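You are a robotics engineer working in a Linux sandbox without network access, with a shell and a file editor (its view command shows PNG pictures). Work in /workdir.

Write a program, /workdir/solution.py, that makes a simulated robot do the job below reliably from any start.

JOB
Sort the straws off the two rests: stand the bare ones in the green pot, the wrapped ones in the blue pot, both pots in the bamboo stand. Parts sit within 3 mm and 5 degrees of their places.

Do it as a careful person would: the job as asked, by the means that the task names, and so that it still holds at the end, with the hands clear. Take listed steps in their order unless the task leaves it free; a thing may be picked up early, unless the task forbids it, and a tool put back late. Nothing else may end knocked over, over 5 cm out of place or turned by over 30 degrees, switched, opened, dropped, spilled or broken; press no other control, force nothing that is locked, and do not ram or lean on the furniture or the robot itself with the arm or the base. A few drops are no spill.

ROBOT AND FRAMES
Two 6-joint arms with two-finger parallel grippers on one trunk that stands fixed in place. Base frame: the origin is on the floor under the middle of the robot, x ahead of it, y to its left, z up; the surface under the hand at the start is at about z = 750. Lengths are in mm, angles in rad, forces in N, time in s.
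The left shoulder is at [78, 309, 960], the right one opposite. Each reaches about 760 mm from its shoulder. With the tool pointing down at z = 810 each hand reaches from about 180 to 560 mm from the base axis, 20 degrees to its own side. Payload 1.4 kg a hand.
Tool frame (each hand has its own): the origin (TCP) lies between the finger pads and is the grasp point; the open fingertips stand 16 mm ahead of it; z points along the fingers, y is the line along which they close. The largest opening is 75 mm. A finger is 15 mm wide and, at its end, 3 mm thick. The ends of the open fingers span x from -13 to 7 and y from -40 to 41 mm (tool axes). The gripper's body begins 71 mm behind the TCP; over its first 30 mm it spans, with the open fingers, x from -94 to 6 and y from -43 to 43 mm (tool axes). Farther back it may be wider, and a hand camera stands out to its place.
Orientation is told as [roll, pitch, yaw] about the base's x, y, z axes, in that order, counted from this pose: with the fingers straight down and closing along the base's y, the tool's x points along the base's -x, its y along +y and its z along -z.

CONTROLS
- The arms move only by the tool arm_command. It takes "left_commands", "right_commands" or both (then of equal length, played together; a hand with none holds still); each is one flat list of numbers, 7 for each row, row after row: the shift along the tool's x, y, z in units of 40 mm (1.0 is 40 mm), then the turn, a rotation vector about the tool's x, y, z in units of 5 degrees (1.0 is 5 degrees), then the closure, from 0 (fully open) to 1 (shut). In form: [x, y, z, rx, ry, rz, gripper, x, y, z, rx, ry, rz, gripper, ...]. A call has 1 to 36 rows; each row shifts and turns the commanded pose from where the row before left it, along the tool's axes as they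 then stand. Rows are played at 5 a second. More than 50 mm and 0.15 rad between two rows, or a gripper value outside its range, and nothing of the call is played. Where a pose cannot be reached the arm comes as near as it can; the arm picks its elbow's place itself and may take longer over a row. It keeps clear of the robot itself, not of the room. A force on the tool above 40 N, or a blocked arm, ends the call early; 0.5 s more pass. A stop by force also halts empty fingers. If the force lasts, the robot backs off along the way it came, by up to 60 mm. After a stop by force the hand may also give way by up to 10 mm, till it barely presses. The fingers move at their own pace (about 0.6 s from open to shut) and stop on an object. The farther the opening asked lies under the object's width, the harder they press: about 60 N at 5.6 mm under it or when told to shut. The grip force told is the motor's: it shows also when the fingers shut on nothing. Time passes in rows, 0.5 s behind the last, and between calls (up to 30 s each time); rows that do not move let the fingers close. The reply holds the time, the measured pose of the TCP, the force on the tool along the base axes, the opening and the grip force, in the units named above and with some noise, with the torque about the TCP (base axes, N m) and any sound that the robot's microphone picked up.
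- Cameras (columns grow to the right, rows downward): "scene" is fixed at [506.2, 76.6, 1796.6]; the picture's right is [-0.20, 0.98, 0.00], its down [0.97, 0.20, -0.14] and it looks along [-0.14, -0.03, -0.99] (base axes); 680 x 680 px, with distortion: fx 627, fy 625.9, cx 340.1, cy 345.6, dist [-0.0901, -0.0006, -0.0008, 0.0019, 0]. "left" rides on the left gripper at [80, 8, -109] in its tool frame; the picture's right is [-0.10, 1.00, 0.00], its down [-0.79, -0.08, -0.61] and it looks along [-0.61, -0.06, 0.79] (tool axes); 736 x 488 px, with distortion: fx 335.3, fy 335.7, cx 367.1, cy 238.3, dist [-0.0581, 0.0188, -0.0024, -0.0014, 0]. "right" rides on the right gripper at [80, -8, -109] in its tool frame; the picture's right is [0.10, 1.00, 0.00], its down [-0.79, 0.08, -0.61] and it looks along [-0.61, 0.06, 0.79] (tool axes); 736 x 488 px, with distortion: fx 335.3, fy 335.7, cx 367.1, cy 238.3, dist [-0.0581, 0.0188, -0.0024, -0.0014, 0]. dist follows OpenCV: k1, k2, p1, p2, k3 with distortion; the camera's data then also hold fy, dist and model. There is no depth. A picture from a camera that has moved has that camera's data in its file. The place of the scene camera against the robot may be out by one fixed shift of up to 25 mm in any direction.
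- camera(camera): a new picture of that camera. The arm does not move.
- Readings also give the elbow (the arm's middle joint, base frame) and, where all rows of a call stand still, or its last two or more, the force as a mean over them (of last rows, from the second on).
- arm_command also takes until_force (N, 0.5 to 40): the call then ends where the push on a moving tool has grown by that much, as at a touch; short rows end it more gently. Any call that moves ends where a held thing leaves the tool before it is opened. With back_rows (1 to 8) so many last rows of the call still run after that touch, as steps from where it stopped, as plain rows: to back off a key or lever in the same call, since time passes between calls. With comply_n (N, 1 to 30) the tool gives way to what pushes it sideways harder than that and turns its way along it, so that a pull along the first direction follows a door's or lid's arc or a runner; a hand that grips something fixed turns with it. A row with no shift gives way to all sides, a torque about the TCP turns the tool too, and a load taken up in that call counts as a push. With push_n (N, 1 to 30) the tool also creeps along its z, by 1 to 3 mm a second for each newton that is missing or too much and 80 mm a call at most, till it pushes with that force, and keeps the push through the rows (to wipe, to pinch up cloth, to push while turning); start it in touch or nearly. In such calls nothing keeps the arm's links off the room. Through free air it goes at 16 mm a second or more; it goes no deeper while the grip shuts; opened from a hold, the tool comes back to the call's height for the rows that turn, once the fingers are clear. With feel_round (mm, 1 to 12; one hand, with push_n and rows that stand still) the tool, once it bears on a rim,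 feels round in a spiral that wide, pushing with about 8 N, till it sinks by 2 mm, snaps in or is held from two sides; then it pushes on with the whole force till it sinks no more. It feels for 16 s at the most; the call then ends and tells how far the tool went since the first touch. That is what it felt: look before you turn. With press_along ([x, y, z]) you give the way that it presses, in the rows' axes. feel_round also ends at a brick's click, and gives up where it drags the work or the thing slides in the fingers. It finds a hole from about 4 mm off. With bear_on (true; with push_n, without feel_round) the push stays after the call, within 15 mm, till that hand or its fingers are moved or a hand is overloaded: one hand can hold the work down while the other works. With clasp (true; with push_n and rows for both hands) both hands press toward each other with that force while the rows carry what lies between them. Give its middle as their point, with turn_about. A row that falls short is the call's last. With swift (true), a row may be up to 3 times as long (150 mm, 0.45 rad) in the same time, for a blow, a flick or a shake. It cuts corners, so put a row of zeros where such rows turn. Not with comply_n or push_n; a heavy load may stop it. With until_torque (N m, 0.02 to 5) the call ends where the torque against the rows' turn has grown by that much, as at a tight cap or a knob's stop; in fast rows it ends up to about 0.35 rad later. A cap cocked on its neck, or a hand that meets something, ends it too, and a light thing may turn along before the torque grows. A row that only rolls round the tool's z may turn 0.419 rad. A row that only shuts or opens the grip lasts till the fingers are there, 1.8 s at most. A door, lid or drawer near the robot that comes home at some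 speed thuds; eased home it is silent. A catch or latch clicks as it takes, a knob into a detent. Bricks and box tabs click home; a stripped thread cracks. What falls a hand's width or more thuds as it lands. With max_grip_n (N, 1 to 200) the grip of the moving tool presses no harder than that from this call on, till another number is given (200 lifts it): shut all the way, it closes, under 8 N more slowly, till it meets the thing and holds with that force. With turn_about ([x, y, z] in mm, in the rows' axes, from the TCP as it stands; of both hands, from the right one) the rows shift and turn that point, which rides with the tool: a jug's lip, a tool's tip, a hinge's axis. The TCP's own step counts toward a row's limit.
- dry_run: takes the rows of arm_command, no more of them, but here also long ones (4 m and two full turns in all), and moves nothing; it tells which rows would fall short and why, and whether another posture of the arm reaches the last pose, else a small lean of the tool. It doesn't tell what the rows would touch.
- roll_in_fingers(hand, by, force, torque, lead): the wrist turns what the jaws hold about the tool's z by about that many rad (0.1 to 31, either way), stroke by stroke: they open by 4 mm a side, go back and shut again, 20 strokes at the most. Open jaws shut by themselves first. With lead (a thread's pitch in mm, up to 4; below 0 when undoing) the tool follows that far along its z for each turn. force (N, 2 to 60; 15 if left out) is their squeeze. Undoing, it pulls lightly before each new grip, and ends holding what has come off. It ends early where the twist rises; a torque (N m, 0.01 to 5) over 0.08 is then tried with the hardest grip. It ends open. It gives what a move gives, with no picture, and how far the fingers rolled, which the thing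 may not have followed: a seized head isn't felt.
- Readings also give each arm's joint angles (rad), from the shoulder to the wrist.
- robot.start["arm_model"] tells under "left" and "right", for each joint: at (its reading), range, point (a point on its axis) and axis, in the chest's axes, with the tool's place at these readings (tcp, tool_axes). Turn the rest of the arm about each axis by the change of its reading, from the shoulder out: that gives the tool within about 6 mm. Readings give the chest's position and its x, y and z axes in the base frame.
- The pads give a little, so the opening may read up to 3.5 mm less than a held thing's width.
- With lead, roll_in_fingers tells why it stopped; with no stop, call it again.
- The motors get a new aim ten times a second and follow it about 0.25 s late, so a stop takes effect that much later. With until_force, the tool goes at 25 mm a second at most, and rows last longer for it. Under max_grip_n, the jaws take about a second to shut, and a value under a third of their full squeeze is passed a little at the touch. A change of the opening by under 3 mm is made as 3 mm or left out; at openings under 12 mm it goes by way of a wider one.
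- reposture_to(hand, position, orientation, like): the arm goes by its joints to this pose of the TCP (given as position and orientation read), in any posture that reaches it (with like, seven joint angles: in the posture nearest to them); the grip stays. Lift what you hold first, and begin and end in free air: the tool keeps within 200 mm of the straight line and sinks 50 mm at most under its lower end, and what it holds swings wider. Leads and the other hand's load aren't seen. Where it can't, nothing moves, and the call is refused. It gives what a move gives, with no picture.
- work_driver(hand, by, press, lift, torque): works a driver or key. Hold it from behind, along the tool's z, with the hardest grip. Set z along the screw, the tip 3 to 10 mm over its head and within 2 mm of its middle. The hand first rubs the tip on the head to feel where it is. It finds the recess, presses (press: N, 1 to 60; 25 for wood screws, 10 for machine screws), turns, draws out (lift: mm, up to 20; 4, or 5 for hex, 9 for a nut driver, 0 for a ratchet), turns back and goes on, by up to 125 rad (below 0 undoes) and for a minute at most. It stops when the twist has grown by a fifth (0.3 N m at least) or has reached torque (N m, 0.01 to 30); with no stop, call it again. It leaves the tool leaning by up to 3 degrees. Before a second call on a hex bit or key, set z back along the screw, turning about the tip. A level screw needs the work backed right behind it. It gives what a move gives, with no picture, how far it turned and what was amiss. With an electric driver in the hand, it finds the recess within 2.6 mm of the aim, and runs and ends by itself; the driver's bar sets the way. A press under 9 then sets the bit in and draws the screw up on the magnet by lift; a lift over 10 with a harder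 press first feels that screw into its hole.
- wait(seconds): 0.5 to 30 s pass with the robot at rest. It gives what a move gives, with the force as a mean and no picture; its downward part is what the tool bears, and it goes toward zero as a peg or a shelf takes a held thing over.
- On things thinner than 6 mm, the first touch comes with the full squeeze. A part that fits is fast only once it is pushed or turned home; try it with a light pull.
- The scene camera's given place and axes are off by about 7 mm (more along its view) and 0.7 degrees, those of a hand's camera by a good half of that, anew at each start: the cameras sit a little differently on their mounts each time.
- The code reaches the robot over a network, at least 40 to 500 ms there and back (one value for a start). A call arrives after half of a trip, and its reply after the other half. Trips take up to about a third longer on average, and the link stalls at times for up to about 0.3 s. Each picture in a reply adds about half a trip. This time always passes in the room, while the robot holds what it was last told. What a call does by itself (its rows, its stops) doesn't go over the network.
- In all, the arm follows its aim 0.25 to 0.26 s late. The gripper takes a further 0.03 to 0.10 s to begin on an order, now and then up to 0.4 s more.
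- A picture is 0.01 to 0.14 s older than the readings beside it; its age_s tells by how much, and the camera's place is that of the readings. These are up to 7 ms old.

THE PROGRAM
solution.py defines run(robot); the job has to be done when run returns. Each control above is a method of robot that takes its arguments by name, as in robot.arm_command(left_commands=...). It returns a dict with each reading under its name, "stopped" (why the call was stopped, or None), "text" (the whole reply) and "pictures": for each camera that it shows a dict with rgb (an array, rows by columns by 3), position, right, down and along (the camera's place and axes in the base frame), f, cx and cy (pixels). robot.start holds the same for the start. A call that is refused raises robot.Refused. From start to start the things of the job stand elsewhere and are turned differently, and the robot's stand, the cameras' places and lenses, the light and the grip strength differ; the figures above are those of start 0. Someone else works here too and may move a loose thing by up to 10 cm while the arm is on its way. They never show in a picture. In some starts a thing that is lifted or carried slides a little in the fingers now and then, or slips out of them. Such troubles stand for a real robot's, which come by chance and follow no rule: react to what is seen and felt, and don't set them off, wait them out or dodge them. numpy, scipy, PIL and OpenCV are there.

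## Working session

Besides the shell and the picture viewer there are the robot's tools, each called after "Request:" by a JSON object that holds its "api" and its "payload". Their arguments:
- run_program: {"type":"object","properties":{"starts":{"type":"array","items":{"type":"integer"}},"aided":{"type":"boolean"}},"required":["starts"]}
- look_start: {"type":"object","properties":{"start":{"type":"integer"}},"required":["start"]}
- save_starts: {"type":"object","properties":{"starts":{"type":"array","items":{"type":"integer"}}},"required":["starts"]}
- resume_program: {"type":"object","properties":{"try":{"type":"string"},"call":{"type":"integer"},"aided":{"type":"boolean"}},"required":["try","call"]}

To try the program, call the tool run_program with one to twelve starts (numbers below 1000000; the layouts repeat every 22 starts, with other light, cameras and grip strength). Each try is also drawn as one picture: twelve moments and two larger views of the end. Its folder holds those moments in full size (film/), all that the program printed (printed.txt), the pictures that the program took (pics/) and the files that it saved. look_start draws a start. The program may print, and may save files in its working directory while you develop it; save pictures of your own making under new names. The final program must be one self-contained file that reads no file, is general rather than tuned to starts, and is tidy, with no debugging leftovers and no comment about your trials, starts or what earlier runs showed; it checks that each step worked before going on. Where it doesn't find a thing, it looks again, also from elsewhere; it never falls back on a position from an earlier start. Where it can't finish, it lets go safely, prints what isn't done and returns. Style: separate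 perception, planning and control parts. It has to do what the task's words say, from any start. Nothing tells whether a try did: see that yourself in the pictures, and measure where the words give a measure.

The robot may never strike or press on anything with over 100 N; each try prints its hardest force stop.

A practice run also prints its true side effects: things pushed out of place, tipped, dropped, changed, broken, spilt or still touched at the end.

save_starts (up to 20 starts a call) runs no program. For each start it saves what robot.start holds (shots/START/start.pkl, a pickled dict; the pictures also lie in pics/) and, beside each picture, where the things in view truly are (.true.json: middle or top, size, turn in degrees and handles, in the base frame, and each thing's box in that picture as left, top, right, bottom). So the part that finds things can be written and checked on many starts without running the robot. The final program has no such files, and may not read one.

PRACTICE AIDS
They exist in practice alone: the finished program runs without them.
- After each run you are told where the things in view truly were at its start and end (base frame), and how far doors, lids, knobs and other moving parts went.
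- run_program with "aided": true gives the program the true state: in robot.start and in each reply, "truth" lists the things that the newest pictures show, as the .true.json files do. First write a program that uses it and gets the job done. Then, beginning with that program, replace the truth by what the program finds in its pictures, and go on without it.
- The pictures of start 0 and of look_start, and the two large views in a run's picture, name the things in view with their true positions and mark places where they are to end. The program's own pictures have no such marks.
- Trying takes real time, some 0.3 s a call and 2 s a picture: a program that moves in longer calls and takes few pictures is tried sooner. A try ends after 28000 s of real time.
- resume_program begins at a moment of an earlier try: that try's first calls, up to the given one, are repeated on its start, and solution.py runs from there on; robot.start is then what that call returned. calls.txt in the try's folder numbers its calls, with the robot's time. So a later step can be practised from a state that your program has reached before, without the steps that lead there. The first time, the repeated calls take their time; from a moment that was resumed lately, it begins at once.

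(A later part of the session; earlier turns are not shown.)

```bash
cd /workdir/dev; cat src/4_*.py
```

```text
# ============================================================================
# Planning: clearance, routes, viewpoints, grasps and releases
# ============================================================================

STRAW_OPENING = 27.0
PLAIN_LEAN = 12 * DEG  # the pitch of the fingers in an easy grasp of a lying straw
# Ways to lead a straw into a pot: its tilt away from the hand (degrees), and how far short of the middle it passes the rim.
SLANTS = ((6, -5), (0, 0), (12, -10), (0, 9), (-4, 18))
EASY_DROP = 70  # how far a straw may fall in its pot before a gentler way is sought
EASY_STRETCH, FULL_STRETCH = 750, 775  # how far from an arm's base a pot can be filled with ease, and grasped at all
POT_GRIP_HEIGHT = 86.0
# How far short of a pot's axis the grasp point stays: in a full grip, and in fingertip grips that draw a far pot nearer.
FULL_GRIP, TIP_GRIPS = (9,), (13, 18, 22)
POT_STANDOFF = 58.0  # how far behind its grasp the open hand comes down beside a pot
POT_PADDING = 3.0  # further room left round a pot, which tips over easily
SHOVE = 100.0  # how far someone else may move a pot
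ROBOT_BODY = (Convex(box((-100, 180), (-420, 420), (780, 900))),
              Convex(box((10, 115), (245, 355), (880, 1020))), Convex(box((10, 115), (-355, -245), (880, 1020))))
NO_LOAD = np.zeros((0, 3))
StrawMove = collections.namedtuple("StrawMove", "straw hand grasp goal drop berth")
PotMove = collections.namedtuple("PotMove", "cost pot place hand hold goal")


def cloud(solid, spacing):
    """Points spread over a convex solid."""
    first, second = np.triu_indices(len(solid.corners), 1)
    shares = np.linspace(0, 1, 25)[:, None, None]
    points = (solid.corners[first] * shares + solid.corners[second] * (1 - shares)).reshape(-1, 3)
    points = np.vstack([solid.corners, points[solid.distance(points) > -1]])
    kept = np.unique((points / spacing).round(), axis=0, return_index=True)[1]
    return np.vstack([solid.corners, points[kept]])


@functools.lru_cache(maxsize=None)
def hand_cloud(opening):
    return np.vstack([cloud(part, 6) for part in Hand.fingers(opening)]
                     + [cloud(part, 16) for part in (Hand.BODY, Hand.MOTORS, Hand.LENS, Hand.STALK)])


@functools.lru_cache(maxsize=None)
def link_cloud(solid):
    return cloud(solid, 45 if solid is Hand.FOREARM else 24)


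def load_cloud(thing, held):
    """Points of a straw or a pot that has that pose in the tool."""
    if isinstance(thing, Straw):
        return apply(held, np.linspace(-thing.half - 4, thing.half + 4, 20)[:, None] * UP)
    return apply(held, rings(*[(Pot.radius(z), z) for z in np.linspace(0, Pot.HEIGHT, 8)]))


def arm_points(hand, joints):
    """A few points along the forearm and the hand, to keep the two arms apart."""
    _, elbow, wrist, tool = arm_frames(hand.side, joints, hand.state)
    return np.vstack([np.linspace(elbow[:3, 3], wrist[:3, 3], 3), apply(tool, [[-44, 0, -150], [-30, 0, -60], [0, 0, 0]])])


def outward(hand, point):
    """The level direction from the arm's base to a point."""
    return unit((point - arm_base(hand.side)) * [1, 1, 0])


def stretch(hand, point):
    """The level distance from the arm's base."""
    return np.linalg.norm((point - arm_base(hand.side) - hand.state[BASE][:3])[..., :2], axis=-1)


def raised(pose, height):
    return shift(z=height) @ pose


def backed_off(pose, distance):
    """The pose drawn back on the level, against the way that the fingers point."""
    return shift(*(-distance * unit(pose[:3, 2] * [1, 1, 0]))) @ pose


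def along(stops, step):
    """The postures that follow the first stop, on straight ways through the others."""
    return [joints for first, second in zip(stops, stops[1:])
            for joints in np.linspace(first, second, 2 + int(abs(second - first).max() / step))[1:]]


def sweep(*stops):
    """Poses close together on the straight ways through the stops."""
    return [stops[0]] + [between(first, second, share) for first, second in zip(stops, stops[1:])
                         for share in np.linspace(0, 1, 2 + int(np.linalg.norm((second - first)[:3, 3]) / 12))[1:]]


class Room:
    """What one arm has to keep clear of: the things, the robot's body and the other arm in the given postures."""

    def __init__(self, world, hand, opening, load=NO_LOAD, ignore=(), other_postures=()):
        self.hand = hand
        self.points = np.vstack([hand_cloud(round(opening)), load])
        things = [thing for thing in world.things() if not isinstance(thing.parent, Hand) and thing not in ignore]
        things += [Sheaf(pot) for pot in things if isinstance(pot, Pot) and pot.straws]
        self.tall = [(thing.place, thing.top if isinstance(thing, Sheaf) else thing.HEIGHT)
                     for thing in things if isinstance(thing, (Pot, Sheaf))]
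        self.solids = [self._entry(thing.pose, part, POT_PADDING * isinstance(thing, Pot))
                       for thing in things for part in thing.parts]
        self.solids += [self._entry(np.eye(4), part, 0) for part in ROBOT_BODY]
        self.other_arm = [arm_points(world.other(hand), joints) for joints in other_postures]

    @staticmethod
    def _entry(pose, part, padding):
        corners = apply(pose, part.corners)
        return inverse(pose), part, padding, corners.min(0) - 60, corners.max(0) + 60

    def gap_of(self, points):
        """The least distance of the points from the table and the solids, up to 60 mm."""
        gap = min(60.0, points[:, 2].min() - TABLE)
        points = points[points[:, 2] < TABLE + 330]
        for back, part, padding, low, high in self.solids:
            near = points[((points > low) & (points < high)).all(1)]
            if len(near):
                gap = min(gap, part.distance(apply(back, near)).min() - padding)
        return gap

    def _surface(self, joints):
        tool = arm_frames(self.hand.side, joints, self.hand.state)[3]
        links = [apply(pose, link_cloud(solid)) for pose, solid in self.hand.links(joints)[1:]]
        return np.vstack([apply(tool, self.points)] + links)

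    def gap(self, joints):
        apart = [np.linalg.norm(arm_points(self.hand, joints)[:, None] - points, axis=-1).min() - 190
                 for points in self.other_arm]
        return min([self.gap_of(self._surface(joints))] + apart)

    def risk(self, joints):
        """From 0 to 1, how likely the arm would touch a pot that is no longer where it was seen."""
        points = self._surface(joints)
        nearest = min((np.linalg.norm((points[points[:, 2] < place[2] + height + 7] - place)[:, :2], axis=1).min(initial=1e3)
                       for place, height in self.tall), default=1e3)
        return np.clip(1 - (nearest - Pot.RIM_RADIUS - 10) / SHOVE, 0, 1)

    def joints(self, pose):
        return solve_joints(self.hand.side, pose, self.hand.state)

    def reaches(self, pose, spare):
        """Whether the arm would still reach the pose if it lay that much farther out."""
        return self.joints(shift(*(spare * outward(self.hand, pose[:3, 3]))) @ pose) is not None

    def admits(self, poses, margin):
        """Whether the arm reaches all the poses and keeps the margin, or its own margin, at each."""
        postures = []
        for pose in poses:
            postures.append(self.joints(pose))
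            if postures[-1] is None:
                return False
        return all(self.gap(joints) >= least for joints, least in zip(postures, np.broadcast_to(margin, len(poses))))

    def clearance(self, poses):
        """The least gap at the poses; without bound below if one is out of reach."""
        return min(-np.inf if joints is None else self.gap(joints) for joints in map(self.joints, poses))

    def route(self, goal):
        """Postures that lead from the present one to the goal, above the pots if that can be; or None.

        Near a tight end the margin tapers off.
        """
        start = self.hand.joints
        ends = [(joints, self.gap(joints) - 3) for joints in (start, goal)]
        for margin, taper in ((22, 20), (14, 10), (7, 0)):
            for vias in itertools.chain(self._arches(start, goal), self._zigzags(start, goal)):
                if all(self.gap(joints) >= min([margin] + [gap + taper * abs(joints - end).max() for end, gap in ends])
                       for joints in along([start, *vias, goal], 0.04)):
                    return [*vias, goal]
        return None

    def _exposure(self, stops):
        """The cost of a way: its length, its stay among the pots, and above all how far it pushes in among them."""
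        risks = np.array([self.risk(joints) for joints in [stops[0]] + along(stops, 0.06)])
        return np.sum(0.02 + 0.15 * risks[1:] + 2 * np.diff(risks).clip(0))

    def _lifts(self, joints):
        """Ways up from a posture, each a list of one posture; first those that get above the pots at the least risk."""
        pose = arm_frames(self.hand.side, joints, self.hand.state)[3]
        tops = [self.joints(shift(*(rise * UP - back * outward(self.hand, pose[:3, 3]))) @ pose)
                for rise, back in itertools.product((50, 110, 190, 280), (0, 25, 50, 120))]
        tops += [joints - [0, swing, 0, 0, 0, 0] for swing in (0.12, 0.24, 0.36)]  # the whole arm, from its shoulder
        safe = max([TABLE] + [place[2] + height + 20 for place, height in self.tall])
        return sorted(([top] for top in tops if top is not None), key=lambda lift: (
            self._exposure([*lift, joints]) + 3 * self.risk(*lift) + max(safe - self._surface(*lift)[:, 2].min(), 0) / 100))

    def _arches(self, start, goal):
        """Ways up, across and down; the least risky first."""
        if not any(self.risk(joints) for joints in along([start, goal], 0.06)):
            yield []
        ups, downs = self._lifts(start), self._lifts(goal)
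        arches = [up + down for up, down in itertools.product([[]] + ups[:5], [[]] + downs[:5])]
        yield from sorted(arches, key=lambda vias: self._exposure([start, *vias, goal]))
        for up, down in itertools.zip_longest(ups, downs, fillvalue=[]):
            yield from (up, down, up + down)

    def _zigzags(self, start, goal):
        ends = [arm_frames(self.hand.side, joints, self.hand.state)[3] for joints in (start, goal)]
        random = np.random.default_rng(0)
        for count in [1] * 120 + [2] * 200:
            vias = [self.joints(shift(*random.normal([-40, 0, 100], 90)) @ between(*ends, share))
                    for share in np.sort(random.uniform(size=count))]
            if all(joints is not None for joints in vias):
                yield vias

    def legs(self, route):
        """The route in parts, with a break before each short stretch on which the risk grows."""
        leg, previous, steps = [], self.hand.joints, np.inf
        for stop in route:
            for count, joints in enumerate(along([previous, stop], 0.04)):
                if steps >= 4 and self.risk(joints) > self.risk(previous) + 0.02:
                    yield leg + [previous] if count else leg
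                    leg, steps = [], 0
                previous, steps = joints, steps + 1
            leg.append(stop)
        yield leg

    def level_route(self, start, goal, margin):
        """Poses that lead a load from the start to the goal in straight lines, as low as can be; or None.

        Near a tight start the margin tapers off.
        """
        across, tight = unit(np.cross(UP, goal[:3, 3] - start[:3, 3])), self.gap_of(apply(start, self.points)) - 2
        for rise, aside in itertools.product((0, 50, 130, 230), (0, 30, -30, 60, -60, 100, -100, 140, -140)):
            first, last = raised(start, rise), raised(goal, rise)
            stops = [start, first, shift(*(aside * across)) @ between(first, last, 0.5), last, goal]
            poses = sweep(*stops)[1:]
            gone = np.linalg.norm(np.array(poses)[:, :3, 3] - start[:3, 3], axis=1)
            if self.admits(poses, np.minimum(margin, tight + 0.1 * gone)):
                return [pose for pose, needed in zip(stops[1:], (rise, aside, rise, True)) if needed]
        return None


def parking(hand):
    """The posture in which an arm is out of the way and out of the scene camera's view of the things."""
    return ideal_joints(hand.side, tool_pose([250, hand.side * 560, 1020], hand.side * 55 * DEG, 10 * DEG))


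def viewpoints(room, camera, target, pitches, distances, swings=(0, 20, -20, 40, -40)):
    """Postures in which the hand's camera shows the target between the fingers, the preferred first."""
    heading = bearing(outward(room.hand, target))
    for swing, distance, pitch in itertools.product(swings, distances, pitches):
        pose = tool_pose(target, heading - room.hand.side * swing * DEG, pitch * DEG)
        pose = pose @ shift(*-(camera.state[:3, 3] + distance * np.array([-np.sin(21 * DEG), 0, np.cos(21 * DEG)])))
        if room.admits([pose], 35):
            yield room.joints(pose)


def above(grasp, height):
    """A pose on the way to a straw: straight down at the last, before that along the leaning fingers."""
    return raised(backed_off(grasp, max(height - 12, 0) * max(-grasp[2, 0], 0) / abs(grasp[2, 2])), height)


def straw_view(grasp):
    """From here the hand's camera shows the straw that it is about to grasp."""
    return raised(grasp @ shift(35), 65)


def straw_grasps(world, hand, straw, spare):
    """Grasps near the end of a lying straw that will be its top, the preferred first."""
    room = Room(world, hand, STRAW_OPENING, ignore=[straw])
    options = [(0.8 * abs(lean - 2) + abs(stub - 23), way, stub, lean * DEG) for way in (1, -1)
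               for stub in (14, 18, 22, 27, 32, 42, 48, 56, 64, 80) for lean in range(-10, 40, 5)]
    for _, way, stub, lean in sorted(options):
        axis = way * straw.axis
        centred = tool_pose(straw.place + (straw.half - stub) * axis, bearing(axis), lean + np.arcsin(axis[2]))
        if not room.reaches(centred, spare):
            continue
        lying_low = centred[2, 3] < TABLE + 14
        for depth in (8.0, 11.0, 13.0, 14.5) if lying_low else (5.0, 8.0):
            pose = centred @ shift(1, 0, -depth)
            if room.admits([pose], -1.5 if lying_low else 3) and room.admits(
                    [above(pose, 12), above(pose, 30), above(pose, 60), straw_view(pose)], 3):
                yield pose
                break


def footward(held):
    """For a straw with that pose in the tool: the way to its foot, and the tool's pitch at which it lies level."""
    down = held[:3, 2] * np.sign(held[0, 2])
    return down, np.arctan2(-down[2], down[0])


class Insertion:
    """The way of a held straw into a pot: from clear above it, through the mouth, down to the release."""

    def __init__(self, straw, held, sheaf, slant, heading, drop):
        (tilt, short), (down, lean) = slant, footward(held)
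        pose = tool_pose(np.zeros(3), heading, np.pi / 2 + lean - tilt * DEG)
        axis, foot = -pose[:3, :3] @ down, apply(pose, held[:3, 3] + straw.half * down)
        passage = sheaf.place + Pot.HEIGHT * UP - ring(short, 0.0, [heading])[0]
        self.descent = [shift(*(passage + axis * z / axis[2] - foot)) @ pose
                        for z in np.linspace(12, Pot.FLOOR + drop - Pot.HEIGHT, 6)]
        self.mouth, self.release, self.drop = self.descent[0], self.descent[-1], drop
        self.clear = raised(self.mouth, sheaf.top - Pot.HEIGHT)
        self.away = between(self.release, self.mouth, 0.7)


def plan_insertion(world, hand, straw, held, pot, spare):
    """The way into the pot for a straw with that pose in the tool, with a short fall and much room; or None."""
    room, sheaf = Room(world, hand, STRAW_OPENING, ignore=[straw, pot]), Sheaf(pot, straw)
    heading, margin = bearing(outward(hand, pot.place)), 3 + spare / 5

    def spares_pot(way):
        return all(min(pot.distance(points).min(), sheaf.distance(points).min()) >= margin
                   for points in (apply(pose, room.points) for pose in way.descent[::-1]))

    options = []
    for rank, slant in enumerate(SLANTS):
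        drop = next((drop for drop in range(38, int(112 - spare), 6)
                     if spares_pot(Insertion(straw, held, sheaf, slant, heading, drop))), None)
        if drop is not None:
            options += [(5 * rank + 0.3 * abs(swing) + 0.5 * drop, slant, heading + swing * DEG, drop)
                        for swing in range(-45, 46, 15)]
    best, least = None, np.inf
    for cost, *choice in sorted(options):
        if cost >= least:
            break
        way = Insertion(straw, held, sheaf, *choice)
        if room.reaches(way.clear, spare) and room.admits([way.release, way.mouth, way.clear], margin + 4):
            gap = room.clearance(sweep(way.release, way.mouth, way.clear))
            if gap >= margin + 4 and cost + max(25 - gap, 0) < least:
                best, least = way, cost + max(25 - gap, 0)
    return best


def nearest_first(hands, point):
    return sorted(hands, key=lambda hand: stretch(hand, point))


def plan_direct(world, straw, pot, hands, spare):
    """A move that stands the straw in the pot: the first gentle one, else the gentlest of the first few; or None."""
    moves = []
    for hand in nearest_first(hands, straw.place):
        for grasp in straw_grasps(world, hand, straw, spare / 2):
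            held = inverse(grasp) @ straw.pose
            way = plan_insertion(world, hand, straw, held, pot, spare)
            if way is not None:
                # A way that a slight turn of the straw in the fingers would spoil counts as a long fall.
                frail = plan_insertion(world, hand, straw, turn("y", 4 * DEG) @ held, pot, 0) is None
                moves.append(StrawMove(straw, hand, grasp, way.release, way.drop + 30 * frail, None))
                if moves[-1].drop <= EASY_DROP or len(moves) == 5:
                    return min(moves, key=lambda move: move.drop)
    return min(moves, key=lambda move: move.drop, default=None)


@contextlib.contextmanager
def supposing(thing, pose):
    """Plan for a while as if the thing had that pose."""
    state, parent = thing.state, thing.parent
    thing.state, thing.parent = pose, None
    try:
        yield
    finally:
        thing.state, thing.parent = state, parent


def berths(world, hand, straw, drawn=1.0):
    """Free notches for the straw, as (rest, pose), with the straw drawn toward the arm; the nearest first."""
    options = []
    for rest in world.all(Rest):
        slide = drawn * np.sign(apply(inverse(rest.pose), arm_base(hand.side))[1]) * (straw.half - rest.RIB_OFFSET - 6)
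        options += [(rest, rest.pose @ rest.notch_pose(notch, slide))
                    for notch in rest.NOTCHES if world.in_notch(rest, notch) in (None, straw)]
    return sorted(options, key=lambda option: stretch(hand, option[1][:3, 3]))


def resting_places(world, hand, straw):
    """Every place where a held straw could be put down: the notches, then free spots of the table."""
    for drawn in (1.0, 0.5, 0.0, -0.5):
        yield from berths(world, hand, straw, drawn)
    room, near = Room(world, hand, STRAW_OPENING), world.all(Stand)[0].place[0] + 40
    spots = box(np.arange(near, near + 250, 40), np.arange(-480, 481, 40), (TABLE + 17,))
    for spot in sorted(spots, key=lambda spot: stretch(hand, spot)):
        pose = shift(*spot) @ turn("z", bearing(outward(hand, spot))) @ turn("y", np.pi / 2)
        if room.gap_of(load_cloud(straw, pose)) > 16:
            yield None, pose


def laying(room, held, target, margin):
    """The tool's pose at which a straw with that pose in the tool lies just over the target, or None."""
    for way, height in itertools.product((1, -1), (1, 2.5, 4)):
        pose = tool_pose(np.zeros(3), bearing(way * target[:3, 2]), footward(held)[1])
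        pose = shift(*(target[:3, 3] + height * UP - apply(pose, held[:3, 3]))) @ pose
        if room.admits([pose, above(pose, 12), above(pose, 30), above(pose, 60)], margin):
            return pose
    return None


def plan_straw(world, straw, pot, hands, spare):
    """The direct move of a straw or, if it would then fall far, a move to a better notch first; or None."""
    best = plan_direct(world, straw, pot, hands, spare)
    for hand in nearest_first(hands, straw.place):
        if best is not None and (best.drop <= EASY_DROP or straw.tries > 2):
            break
        room = Room(world, hand, STRAW_OPENING, ignore=[straw])
        grasps = list(itertools.islice(straw_grasps(world, hand, straw, spare / 2), 40))
        for rest, pose in berths(world, hand, straw)[:6] if grasps else []:
            if np.linalg.norm(pose[:3, 3] - straw.place) < 8:
                continue
            with supposing(straw, pose):
                then = plan_direct(world, straw, pot, [hand], spare + 4)
            if then is not None and (best is None or then.drop < best.drop - 15):
                goals = ((grasp, laying(room, inverse(grasp) @ straw.pose, pose, 4)) for grasp in grasps)
                best = next((StrawMove(straw, hand, grasp, goal, then.drop, (rest, pose))
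                             for grasp, goal in goals if goal is not None), best)
    return best


def choose_straw(world, straws, pot, busy):
    """The next move: strays that lie on top first, then the easy straws of the hand that is at work; or None."""
    hands = list(world.hands.values())

    def order(straw):
        hand = nearest_first(hands, straw.place)[0]
        layer = 1 if straw.parent is not None else 0 if straw.place[2] > TABLE + 12 else 2
        return straw.tries > 1, layer, hand is not busy, stretch(hand, straw.place)

    straws = sorted(straws, key=order)
    fresh = itertools.takewhile(lambda straw: straw.parent is not None and straw.tries <= 1, straws)
    direct = (plan_direct(world, straw, pot, hands, 10) for straw in fresh)
    easy = (move for move in direct if move is not None and move.drop <= EASY_DROP)
    others = (plan_straw(world, straw, pot, hands, 10) for straw in straws)
    return next((move for move in itertools.chain(easy, others) if move is not None), None)


def pot_grip(pitch, short):
    """The pose of a pot in a tool that holds it from the side.

    Steep fingers stay farther back, as the rim is wider than they open; flat ones go higher, to keep the camera up.
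    """
    short = max(short, FULL_GRIP[0] + 0.7 * (69 - pitch / DEG))
    return inverse(tool_pose([-short, 0, POT_GRIP_HEIGHT + 2 * max(pitch / DEG - 78, 0)], 0, pitch))


def pot_opening(hold, place):
    """The opening that dents the pot by about 3 mm a side; less in a shallow grip. The gripper goes by whole mm."""
    short = np.linalg.norm((hold[:3, 3] - place)[:2])
    return float(round(65 - max(short - 11, 0) / 4))


def carry_height(*places):
    """The height of a pot's foot on its way: just above the table, or above the stand if one of the places is there."""
    return TABLE + 15 + (Stand.HEIGHT if max(place[2] for place in places) > TABLE + 4 else 0)


def pot_hold(held, place, heading, tip=0.0):
    """The tool's pose at which a pot with that pose in the tool stands at the place, upright or tipped forward."""
    grip = inverse(held)
    return shift(*place) @ turn("z", heading) @ turn("y", tip) @ turn("z", -bearing(grip[:3, 2])) @ grip


def pot_approach(hold):
    """The poses by which the open hand comes to a pot."""
    return [raised(backed_off(hold, POT_STANDOFF + 20), 90), raised(backed_off(hold, POT_STANDOFF), 40),
            backed_off(hold, POT_STANDOFF)]


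def pot_exit(hold):
    """The poses by which the open hand leaves a pot: level at first, as the pot widens upward."""
    return [backed_off(hold, 18), raised(backed_off(hold, POT_STANDOFF), 40)]


def pot_setting(room, held, place, heading):
    """The hold that sets a pot down. If it has slid so that the hand would come too low, it is tipped a little."""
    holds = [pot_hold(held, place, heading, tip * DEG) for tip in range(9)]
    return next((hold for margin in (3, 1) for hold in holds if room.admits(sweep(hold, *pot_exit(hold))[:5], margin)), holds[0])


def pot_holds(world, hand, pot, held, place, margin):
    """Holds of the pot at a place that have a free way in and out, as (cost, pose), the freest first."""
    room = Room(world, hand, FULL_OPENING, ignore=[pot])
    options = []
    for swing in range(-64, 65, 8):
        heading = bearing(outward(hand, place)) + swing * DEG
        hold = pot_setting(room, held, place, heading) if pot.parent is hand else pot_hold(held, place, heading)
        poses = [hold, raised(hold, Stand.HEIGHT + 12), backed_off(hold, POT_STANDOFF / 2)] + pot_approach(hold)
        if room.reaches(hold, margin / 3) and room.admits(poses, margin):
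            options.append((0.08 * abs(swing) - min(room.clearance(poses), 16), hold))
    for cost, hold in sorted(options, key=lambda option: option[0]):
        if room.admits(sweep(*pot_approach(hold), hold, *pot_exit(hold)), margin):
            yield cost, hold


def plan_carry(world, hand, pot, held, start, place, margin):
    """The way of a lifted pot to above the place, as (cost, route, hold at the place), or None."""
    room = Room(world, hand, 2 * Pot.radius(POT_GRIP_HEIGHT), load_cloud(pot, held), ignore=[pot])
    for cost, hold in itertools.islice(pot_holds(world, hand, pot, held, place, margin), 3):
        route = room.level_route(start, raised(hold, carry_height(place) - place[2]), margin)
        if route is not None:
            return cost + len(route) + 0.05 * (max(pose[2, 3] for pose in route) - start[2, 3]), route, hold
    return None


def pot_picks(world, pot, short):
    """Ways to take the pot where it stands, as (cost, hand, the pot's pose in the tool, hold), the cheapest first."""
    picks = []
    for hand, pitch in itertools.product(world.hands.values(), (70, 67, 64, 60, 56, 74, 78, 82)):
        held = pot_grip(pitch * DEG, short)
        picks += [(cost + 1.2 * abs(69 - pitch) + 0.04 * stretch(hand, pot.place), hand, held, hold)
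                  for cost, hold in itertools.islice(pot_holds(world, hand, pot, held, pot.place, 5), 1)]
    return sorted(picks, key=lambda pick: pick[0])


def pot_moves(world, pot, places, grips=FULL_GRIP):
    """The best way to bring the pot to each of the places that it can go to, in the first grip that reaches it."""
    picks = next(filter(None, (pot_picks(world, pot, short) for short in grips)), [])
    for place in places:
        options = []
        for cost, hand, held, hold in picks:
            carry = plan_carry(world, hand, pot, held, raised(hold, carry_height(pot.place, place) - pot.place[2]), place, 5)
            if carry is not None:
                options.append(PotMove(cost + carry[0], pot, place, hand, hold, carry[2]))
            if len(options) == 4:
                break
        if options:
            yield min(options, key=lambda move: move.cost)


def filling_places(world, pot):
    """Other free places on the table within easy reach of both arms and out of the hands' way, with their costs."""
    stand = world.all(Stand)[0]
    places = box(np.arange(stand.place[0], 730, 12), np.arange(-240, 241, 12), (TABLE,))
    nearest, farthest = np.sort([stretch(hand, places) for hand in world.hands.values()], axis=0)
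    gaps = [thing.distance(places + 3 * UP) - Pot.RIM_RADIUS for thing in world.all((Stand, Rest))]
    gaps += [np.linalg.norm((places - other.place)[:, :2], axis=1) - 108 for other in world.all(Pot) if other is not pot]
    gaps += [straw.distance(places + 22 * UP) - 95 for straw in world.all(Straw) if not isinstance(straw.parent, Hand)]
    gap, way = np.min(gaps, axis=0), np.linalg.norm(places - pot.place, axis=1)
    strain = np.maximum(farthest - 680, 0) + 1.5 * np.maximum(nearest + SHOVE - FULL_STRETCH, 0)
    costs = 0.5 * way + strain - 3 * np.minimum(gap, 50)
    free = (farthest < EASY_STRETCH - 20) & (gap > 12) & (way > 25)
    return list(zip(costs[free], places[free]))


def staging_moves(world, pot, others):
    """Moves to some well spaced filling places; first the cheap ones that leave a cheap one for each other pot."""
    options, places = [], []
    for cost, place in filling_places(world, pot):
        with supposing(pot, shift(*place)):
            later = [filling_places(world, other) for other in others if other is not pot]
        if all(later):
            options.append((cost + sum(min(cost for cost, _ in choice) for choice in later), place))
    for _, place in sorted(options, key=lambda option: option[0]):
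        if all(np.linalg.norm(place - other) > 36 for other in places):
            places.append(place)
    return pot_moves(world, pot, places[:14], FULL_GRIP + TIP_GRIPS)


def plan_staging(world, pots):
    """A move of one of the pots to a filling place, or None."""
    return next((move for pot in pots for move in staging_moves(world, pot, pots)), None)


def plan_making_way(world, pots, plan, later=()):
    """A move of one of the pots after which the plan can be made and the later pots have room, or None."""
    for pot in pots:
        for move in staging_moves(world, pot, later):
            with supposing(pot, shift(*move.place)):
                if plan() is not None:
                    return move
    return None


def plan_seating(world, places):
    """The move of that pot to its place which best leaves a way for the other, or None."""
    options = []
    for pot, place in places.items():
        for move in pot_moves(world, pot, [place]):
            with supposing(pot, shift(*place)):
                later = [next(pot_moves(world, other, [places[other]]), None) for other in places if other is not pot]
            options.append((move.cost + sum(1000 if after is None else after.cost for after in later), move))
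    return min(options, key=lambda option: option[0], default=(0, None))[1]
```

```bash
cd /workdir/dev; sed -n 1,330p src/6_*.py
```

```text
# ============================================================================
# Looking about: both arms and the cameras at work together
# ============================================================================


class Crew:
    """Both arms and the cameras: pictures, moves through free air, and taking stock of the things."""

    def __init__(self, robot):
        self.robot, self.world = robot, World(robot.start)
        self.arms = {hand: Arm(robot, self.world, name) for name, hand in self.world.hands.items()}
        self.start_view = View(robot.start["pictures"]["scene"], self.world.cameras["scene"])
        self.start_cover = cover(self.world, self.start_view)
        self.baseline = None
        self.lost = {False: 0, True: 0}  # bare and wrapped straws whose place is not known
        self.shaken = False  # whether there was a trouble since stock was last taken

    def view(self, name):
        return View(self.robot.camera(camera=name)["pictures"][name], self.world.cameras[name])

    def look(self, name, *needed):
        """Fit the estimate to a new picture, and check that all things are in their places."""
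        view = self.view(name)
        self.verify(self.world.observe(view), needed)
        return view

    def verify(self, shares, needed):
        """Seek the things that a view missed with the scene camera. Raise Trouble if one has gone from its place."""
        doubtful = [thing for thing, share in shares.items() if share < FOUND and not isinstance(thing.parent, Hand)
                    and (thing in needed or not isinstance(thing, Straw))]
        second = self.world.observe(self.view("scene")) if doubtful else {}
        for thing in doubtful:
            if second.get(thing, thing not in needed) < FOUND:
                raise Trouble(f"the {thing.name} is not where it was")

    def regard(self, arm, observer, thing, slip, target):
        """Measure with both hands' cameras how a thing lies in the fingers, and where its target is."""
        self.check_grip(arm, thing)
        shares = fit_held(self.world, self.view(arm.name), self.view(observer.name), thing, slip)
        self.verify(shares, [target])

    def check_pots(self, arm):
        """Raise Trouble if the scene camera or the other hand's should show a standing pot, and neither does."""
        pots, missed = [pot for pot in self.world.all(Pot) if pot.parent is None and pot.colour], set()
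        for name in ("scene", self.world.other(arm.hand).name):
            shares = self.world.probe(self.view(name), pots) if pots else {}
            pots = [pot for pot in pots if shares.get(pot, 0) < FOUND]
            missed = (missed | set(shares)) & set(pots)
        for pot in missed:
            raise Trouble(f"the {pot.name} is not where it was")

    def check_grip(self, arm, thing):
        if not arm.holds(thing):
            raise Trouble(f"the {thing.name} slipped out of the {arm.name} hand")

    def room(self, arm, *later):
        """The room of an arm as it is now, and with the other arm in some later poses."""
        other, thing = self.world.other(arm.hand), self.world.held(arm.hand)
        postures = [other.joints] + [solve_joints(other.side, pose, other.state, margin=0.0) for pose in later]
        return Room(self.world, arm.hand, max(arm.hand.opening, arm.opening),
                    NO_LOAD if thing is None else load_cloud(thing, thing.state),
                    other_postures=[joints for joints in postures if joints is not None])

    def move(self, arm, pose):
        self.assume(arm, solve_joints(arm.hand.side, pose, arm.hand.state, margin=0.0))

    def assume(self, arm, posture):
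        """Go to a posture; on the way down among the pots, stop now and then to see that they are still in place."""
        room = self.room(arm)
        route = None if posture is None else room.route(posture)
        if route is None:
            raise Trouble(f"the {arm.name} arm has no free way")
        for count, leg in enumerate(room.legs(route)):
            if count and not self.shaken:
                self.check_pots(arm)
            arm.travel(leg)

    def park(self, arm):
        if abs(parking(arm.hand) - arm.hand.joints).max() > 0.1:
            self.assume(arm, parking(arm.hand))

    def park_both(self):
        """An arm whose way is barred goes second."""
        for arm in sorted(self.arms.values(), key=lambda arm: self.room(arm).route(parking(arm.hand)) is None):
            self.park(arm)

    def watch(self, worker, target, *poses):
        """Set the other arm where it sees the target and is out of the way of the worker's poses."""
        arm = self.arms[self.world.other(worker.hand)]
        arm.opening = FULL_OPENING
        posture = next(viewpoints(self.room(arm, *poses), arm.camera, target, (45, 35, 55), (440, 500, 570),
                                  (25, 40, 10, 55)), None)
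        if posture is None:
            self.park(arm)
        elif abs(posture - arm.hand.joints).max() > 0.1:
            self.assume(arm, posture)
        return arm

    def visit(self, arm, target, pitches, distances, swings=(0, 20, -20, 40, -40)):
        """A view of the target by the arm's camera, or None if there is no place for it."""
        posture = next(viewpoints(self.room(arm), arm.camera, target, pitches, distances, swings), None)
        if posture is None:
            return None
        self.assume(arm, posture)
        return self.view(arm.name)

    def tour(self):
        """Views of the table from both hands, each of which goes back to its parking place."""
        for arm in self.arms.values():
            for x, y in ((450, 330), (450, 60), (650, 60), (650, 330)):
                view = self.visit(arm, np.array([x, arm.hand.side * y, TABLE]), (10, 25, 40), (360, 420))
                if view is not None:
                    yield view
            self.park(arm)

    def calibrate(self):
        """Measure each hand camera's mount by its fingers, which stay sharp in a mean of pictures from several poses."""
        for arm in self.arms.values():
            pictures, side = [self.view(arm.name).lens], arm.hand.side
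            for y, z, heading, pitch in ((330, 1040, 0, 35), (480, 1060, 30, 60)):
                self.move(arm, tool_pose([380, side * y, z], side * heading * DEG, pitch * DEG))
                pictures.append(self.view(arm.name).lens)
            self.park(arm)
            pictures.append(self.view(arm.name).lens)
            mean = dict(pictures[0], rgb=np.mean([picture["rgb"] for picture in pictures], axis=0))
            fingers = self.world.add(Fingers("fingers", np.eye(4), arm.hand), np.zeros(6))
            self.world.observe(View(mean, arm.camera), [fingers])
            self.world.remove(fingers)

    def find(self, thing, scene):
        """Seek a stand, a rest or a pot near its last place, on the whole table, and then with the hands' cameras."""
        areas = [WORK_AREA]
        if thing in self.world.bodies:
            areas.insert(0, [(value - 130, value + 130) for value in thing.place[:2]])
        if not (any(locate(self.world, scene, thing, area) for area in areas)
                or any(locate(self.world, view, thing) for view in self.tour())):
            raise Trouble(f"the {thing.name} cannot be found")

    def survey(self):
        """Find all things, tell the pots by their colour, and learn the errors of both arms on the way."""
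        world, scene = self.world, self.view("scene")
        for kind, name, count in ((Stand, "stand", 1), (Rest, "rest", 2)):
            while len(world.all(kind)) < count:
                self.find(kind(name, None), scene)
        while sum(pot.colour is not None or not pot.tried for pot in world.all(Pot)) < 2:
            self.find(Pot("pot", None), scene)
        self.list_straws(scene, world.all(Rest))
        hidden = cover(world, scene, clutter(world))
        self.baseline = Baseline(scene, hidden)
        self.baseline.extend(self.start_view, hidden | self.start_cover)
        for arm in self.arms.values():
            self.inspect_rest(arm)
            stand, pots = world.all(Stand)[0], np.mean([pot.place for pot in world.all(Pot)[-2:]], axis=0) + 60 * UP
            for target, pitches, distances in ((stand.place, (10, 20), (330, 380)), (pots, (40,), (400, 450)),
                                               (stand.place, (45,), (380, 420))):
                view = self.visit(arm, target, pitches, distances)
                if view is not None:
                    name_pots(world, view, world.observe(view))
            self.park(arm)
        for pot in world.all(Pot):
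            pot.tried = True
        if not {GREEN, BLUE} <= {pot.colour for pot in world.all(Pot)}:
            raise Trouble("the green and the blue pot are not both in sight")

    def inspect_rest(self, arm):
        """Look at the rest on the arm's side from close by."""
        rest = min(self.world.all(Rest), key=lambda rest: stretch(arm.hand, rest.place))
        view = self.visit(arm, rest.place, (5, 15, 25), (330, 380))
        if view is not None and self.world.observe(view).get(rest, 0) >= FOUND:
            self.list_straws(view, [rest])

    def list_straws(self, view, rests):
        """Enter the straws that a view shows in notches where none is known."""
        world, new = self.world, []
        for rest in rests:
            for notch, content in zip(rest.NOTCHES, notch_contents(world, view, rest)):
                if content in ("bare", "wrapped") and world.in_notch(rest, notch) is None:
                    new.append(world.add(Straw(content == "wrapped", rest.notch_pose(notch), rest), IN_NOTCH))
                    fit_lengthwise(world, view, new[-1], 45)
        shares = world.observe(view) if new else {}
        for straw in new:
            if shares.get(straw, 1) >= FOUND:
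                self.enter(straw)
            else:
                world.remove(straw)

    def strike_straws(self, scene):
        """Count as lost the straws that the scene camera does not show in their places."""
        world = self.world
        for rest in world.all(Rest):
            for notch, content in zip(rest.NOTCHES, notch_contents(world, scene, rest)):
                straw = world.in_notch(rest, notch)
                if straw and content and not straw.name.startswith(content):
                    self.lose(straw)
        for thing, share in world.observe(scene).items():
            if isinstance(thing, Straw) and not isinstance(thing.parent, Hand) and share < FOUND:
                self.lose(thing)

    def lose(self, straw):
        self.world.remove(straw)
        self.lost[straw.wrapped] += 1

    def enter(self, straw):
        self.lost[straw.wrapped] = max(self.lost[straw.wrapped] - 1, 0)

    def take_stock(self):
        """Park the arms, find whatever has moved, and seek the straws that are not in a notch or a pot."""
        world = self.world
        self.park_both()
        scene = self.view("scene")
        standing = [thing for thing in world.all((Stand, Rest, Pot)) if not isinstance(thing.parent, Hand)]
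        shares = world.observe(scene, standing)
        for thing in standing:
            if shares.get(thing, 0) < thing.SURE:
                place, covered = thing.place.copy(), cover(world, scene, [thing])
                self.find(thing, scene)
                if self.baseline and not isinstance(thing, Pot) and np.linalg.norm(thing.place - place) > 4:
                    self.baseline.follow(scene, covered, cover(world, scene, [thing]))
        self.strike_straws(scene)
        self.list_straws(scene, world.all(Rest))
        for arm in self.arms.values():
            if any(self.lost.values()):
                self.inspect_rest(arm)
                self.park(arm)
        if self.baseline:
            for wrapped in (True, False):  # in this order, as a wrapped straw's shadow is like a bare straw
                self.seek_strays(scene, wrapped)
            if not any(self.lost.values()):
                self.baseline.extend(scene, cover(world, scene, clutter(world)))

    def seek_strays(self, scene, wrapped):
        for score, straw in self.baseline.strays(self.world, scene, wrapped, 0.5 if self.lost[wrapped] else 0.0):
            if score < (STRAY_HINT if self.lost[wrapped] else STRAY_PLAIN):
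                break
            bed(self.world, scene, straw)
            if self.confirm(straw):
                self.enter(straw)
            else:
                self.world.remove(straw)

    def confirm(self, straw):
        """Look at a stray straw from two sides, to learn how it lies and whether it is one at all."""
        world, arm, shares = self.world, self.arms[nearest_first(self.arms, straw.place)[0]], []
        for way in (1, -1):
            view = self.visit(arm, straw.place, (10, 25, 40), (270, 330, 400), way * np.array([35, 20, 5]))
            if view is not None:
                world.observe(view)
                fit_lengthwise(world, view, straw, 45)
                bed(world, view, straw)
                shares.append(world.observe(view).get(straw, 0))
        self.park(arm)
        return bool(shares) and np.mean(shares) > FOUND and not runs_along(world, straw)


# ============================================================================
# The task
# ============================================================================

STRAW_WATCH = 125 * UP  # the other hand looks this far above a pot's foot, to see both the pot and the straw
SAME_TROUBLES, ALL_TROUBLES = 3, 25


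class Job(Crew):
    """The steps of the job. Each checks its result, and can be begun anew after a trouble."""

    def __init__(self, robot):
        super().__init__(robot)
        self.busy = None  # the hand that last handled a straw
        self.troubles = collections.Counter()

    def pot_for(self, wrapped):
        return next(pot for pot in self.world.all(Pot) if pot.colour == (BLUE if wrapped else GREEN))

    def fill(self, wrapped):
        """Stand all straws of one kind in their pot."""
        world, pot = self.world, self.pot_for(wrapped)
        for arm in self.arms.values():
            if isinstance(world.held(arm.hand), Straw):
                self.deliver(arm, world.held(arm.hand))
        self.arrange()
        for _ in range(40):
            straws = [straw for straw in world.all(Straw) if straw.wrapped == wrapped]
            if not straws:
                self.take_stock()
                if not any(straw.wrapped == wrapped for straw in world.all(Straw)):
                    return
                continue
            move = choose_straw(world, straws, pot, self.busy)
            if move is not None:
                self.sort(move, pot)
                continue
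            pots = sorted(world.all(Pot), key=lambda other: 150 if other is pot else straws[0].distance(other.place[None])[0])
            move = plan_making_way(world, pots, lambda: plan_straw(world, straws[0], pot, list(self.arms), 10))
            if move is None:
                raise Trouble(f"a {straws[0].name} is out of reach")
            self.move_pot(move)

    def arrange(self):
        """Bring pots that have straws to take within easy reach of both arms."""
        world = self.world
        pots = sorted((self.pot_for(wrapped) for wrapped in (False, True)), key=lambda pot: -pot.place[0])
        for _ in range(4):
            far = [pot for pot in pots if max(stretch(hand, pot.place) for hand in self.arms) > EASY_STRETCH
                   and any(self.pot_for(straw.wrapped) is pot for straw in world.all(Straw))]
            move = far and (plan_staging(world, far) or plan_making_way(
                world, [pot for pot in pots if pot not in far], lambda: plan_staging(world, far), far))
            if not move:
                return
            self.move_pot(move)

    def sort(self, move, pot):
        world, straw, arm = self.world, move.straw, self.arms[move.hand]
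        self.busy, arm.opening = arm.hand, STRAW_OPENING
        straw.tries += 1
        self.watch(arm, pot.place + STRAW_WATCH, straw_view(move.grasp), move.goal)
        self.move(arm, straw_view(move.grasp))
        view = self.look(arm.name) if straw.parent is None else self.look(arm.name, straw, straw.parent)
        fit_lengthwise(world, view, straw, 20)
        move = plan_straw(world, straw, pot, [arm.hand], 5)
        if move is None:
            raise Trouble(f"a {straw.name} cannot be grasped")
        self.take_straw(arm, straw, move.grasp)
        if move.berth is None:
            self.deliver(arm, straw)
        else:
            self.lay(arm, straw, move.berth)

    def take_straw(self, arm, straw, grasp):
        self.move(arm, above(grasp, 30))
        arm.glide(above(grasp, 17), pace=10)
```

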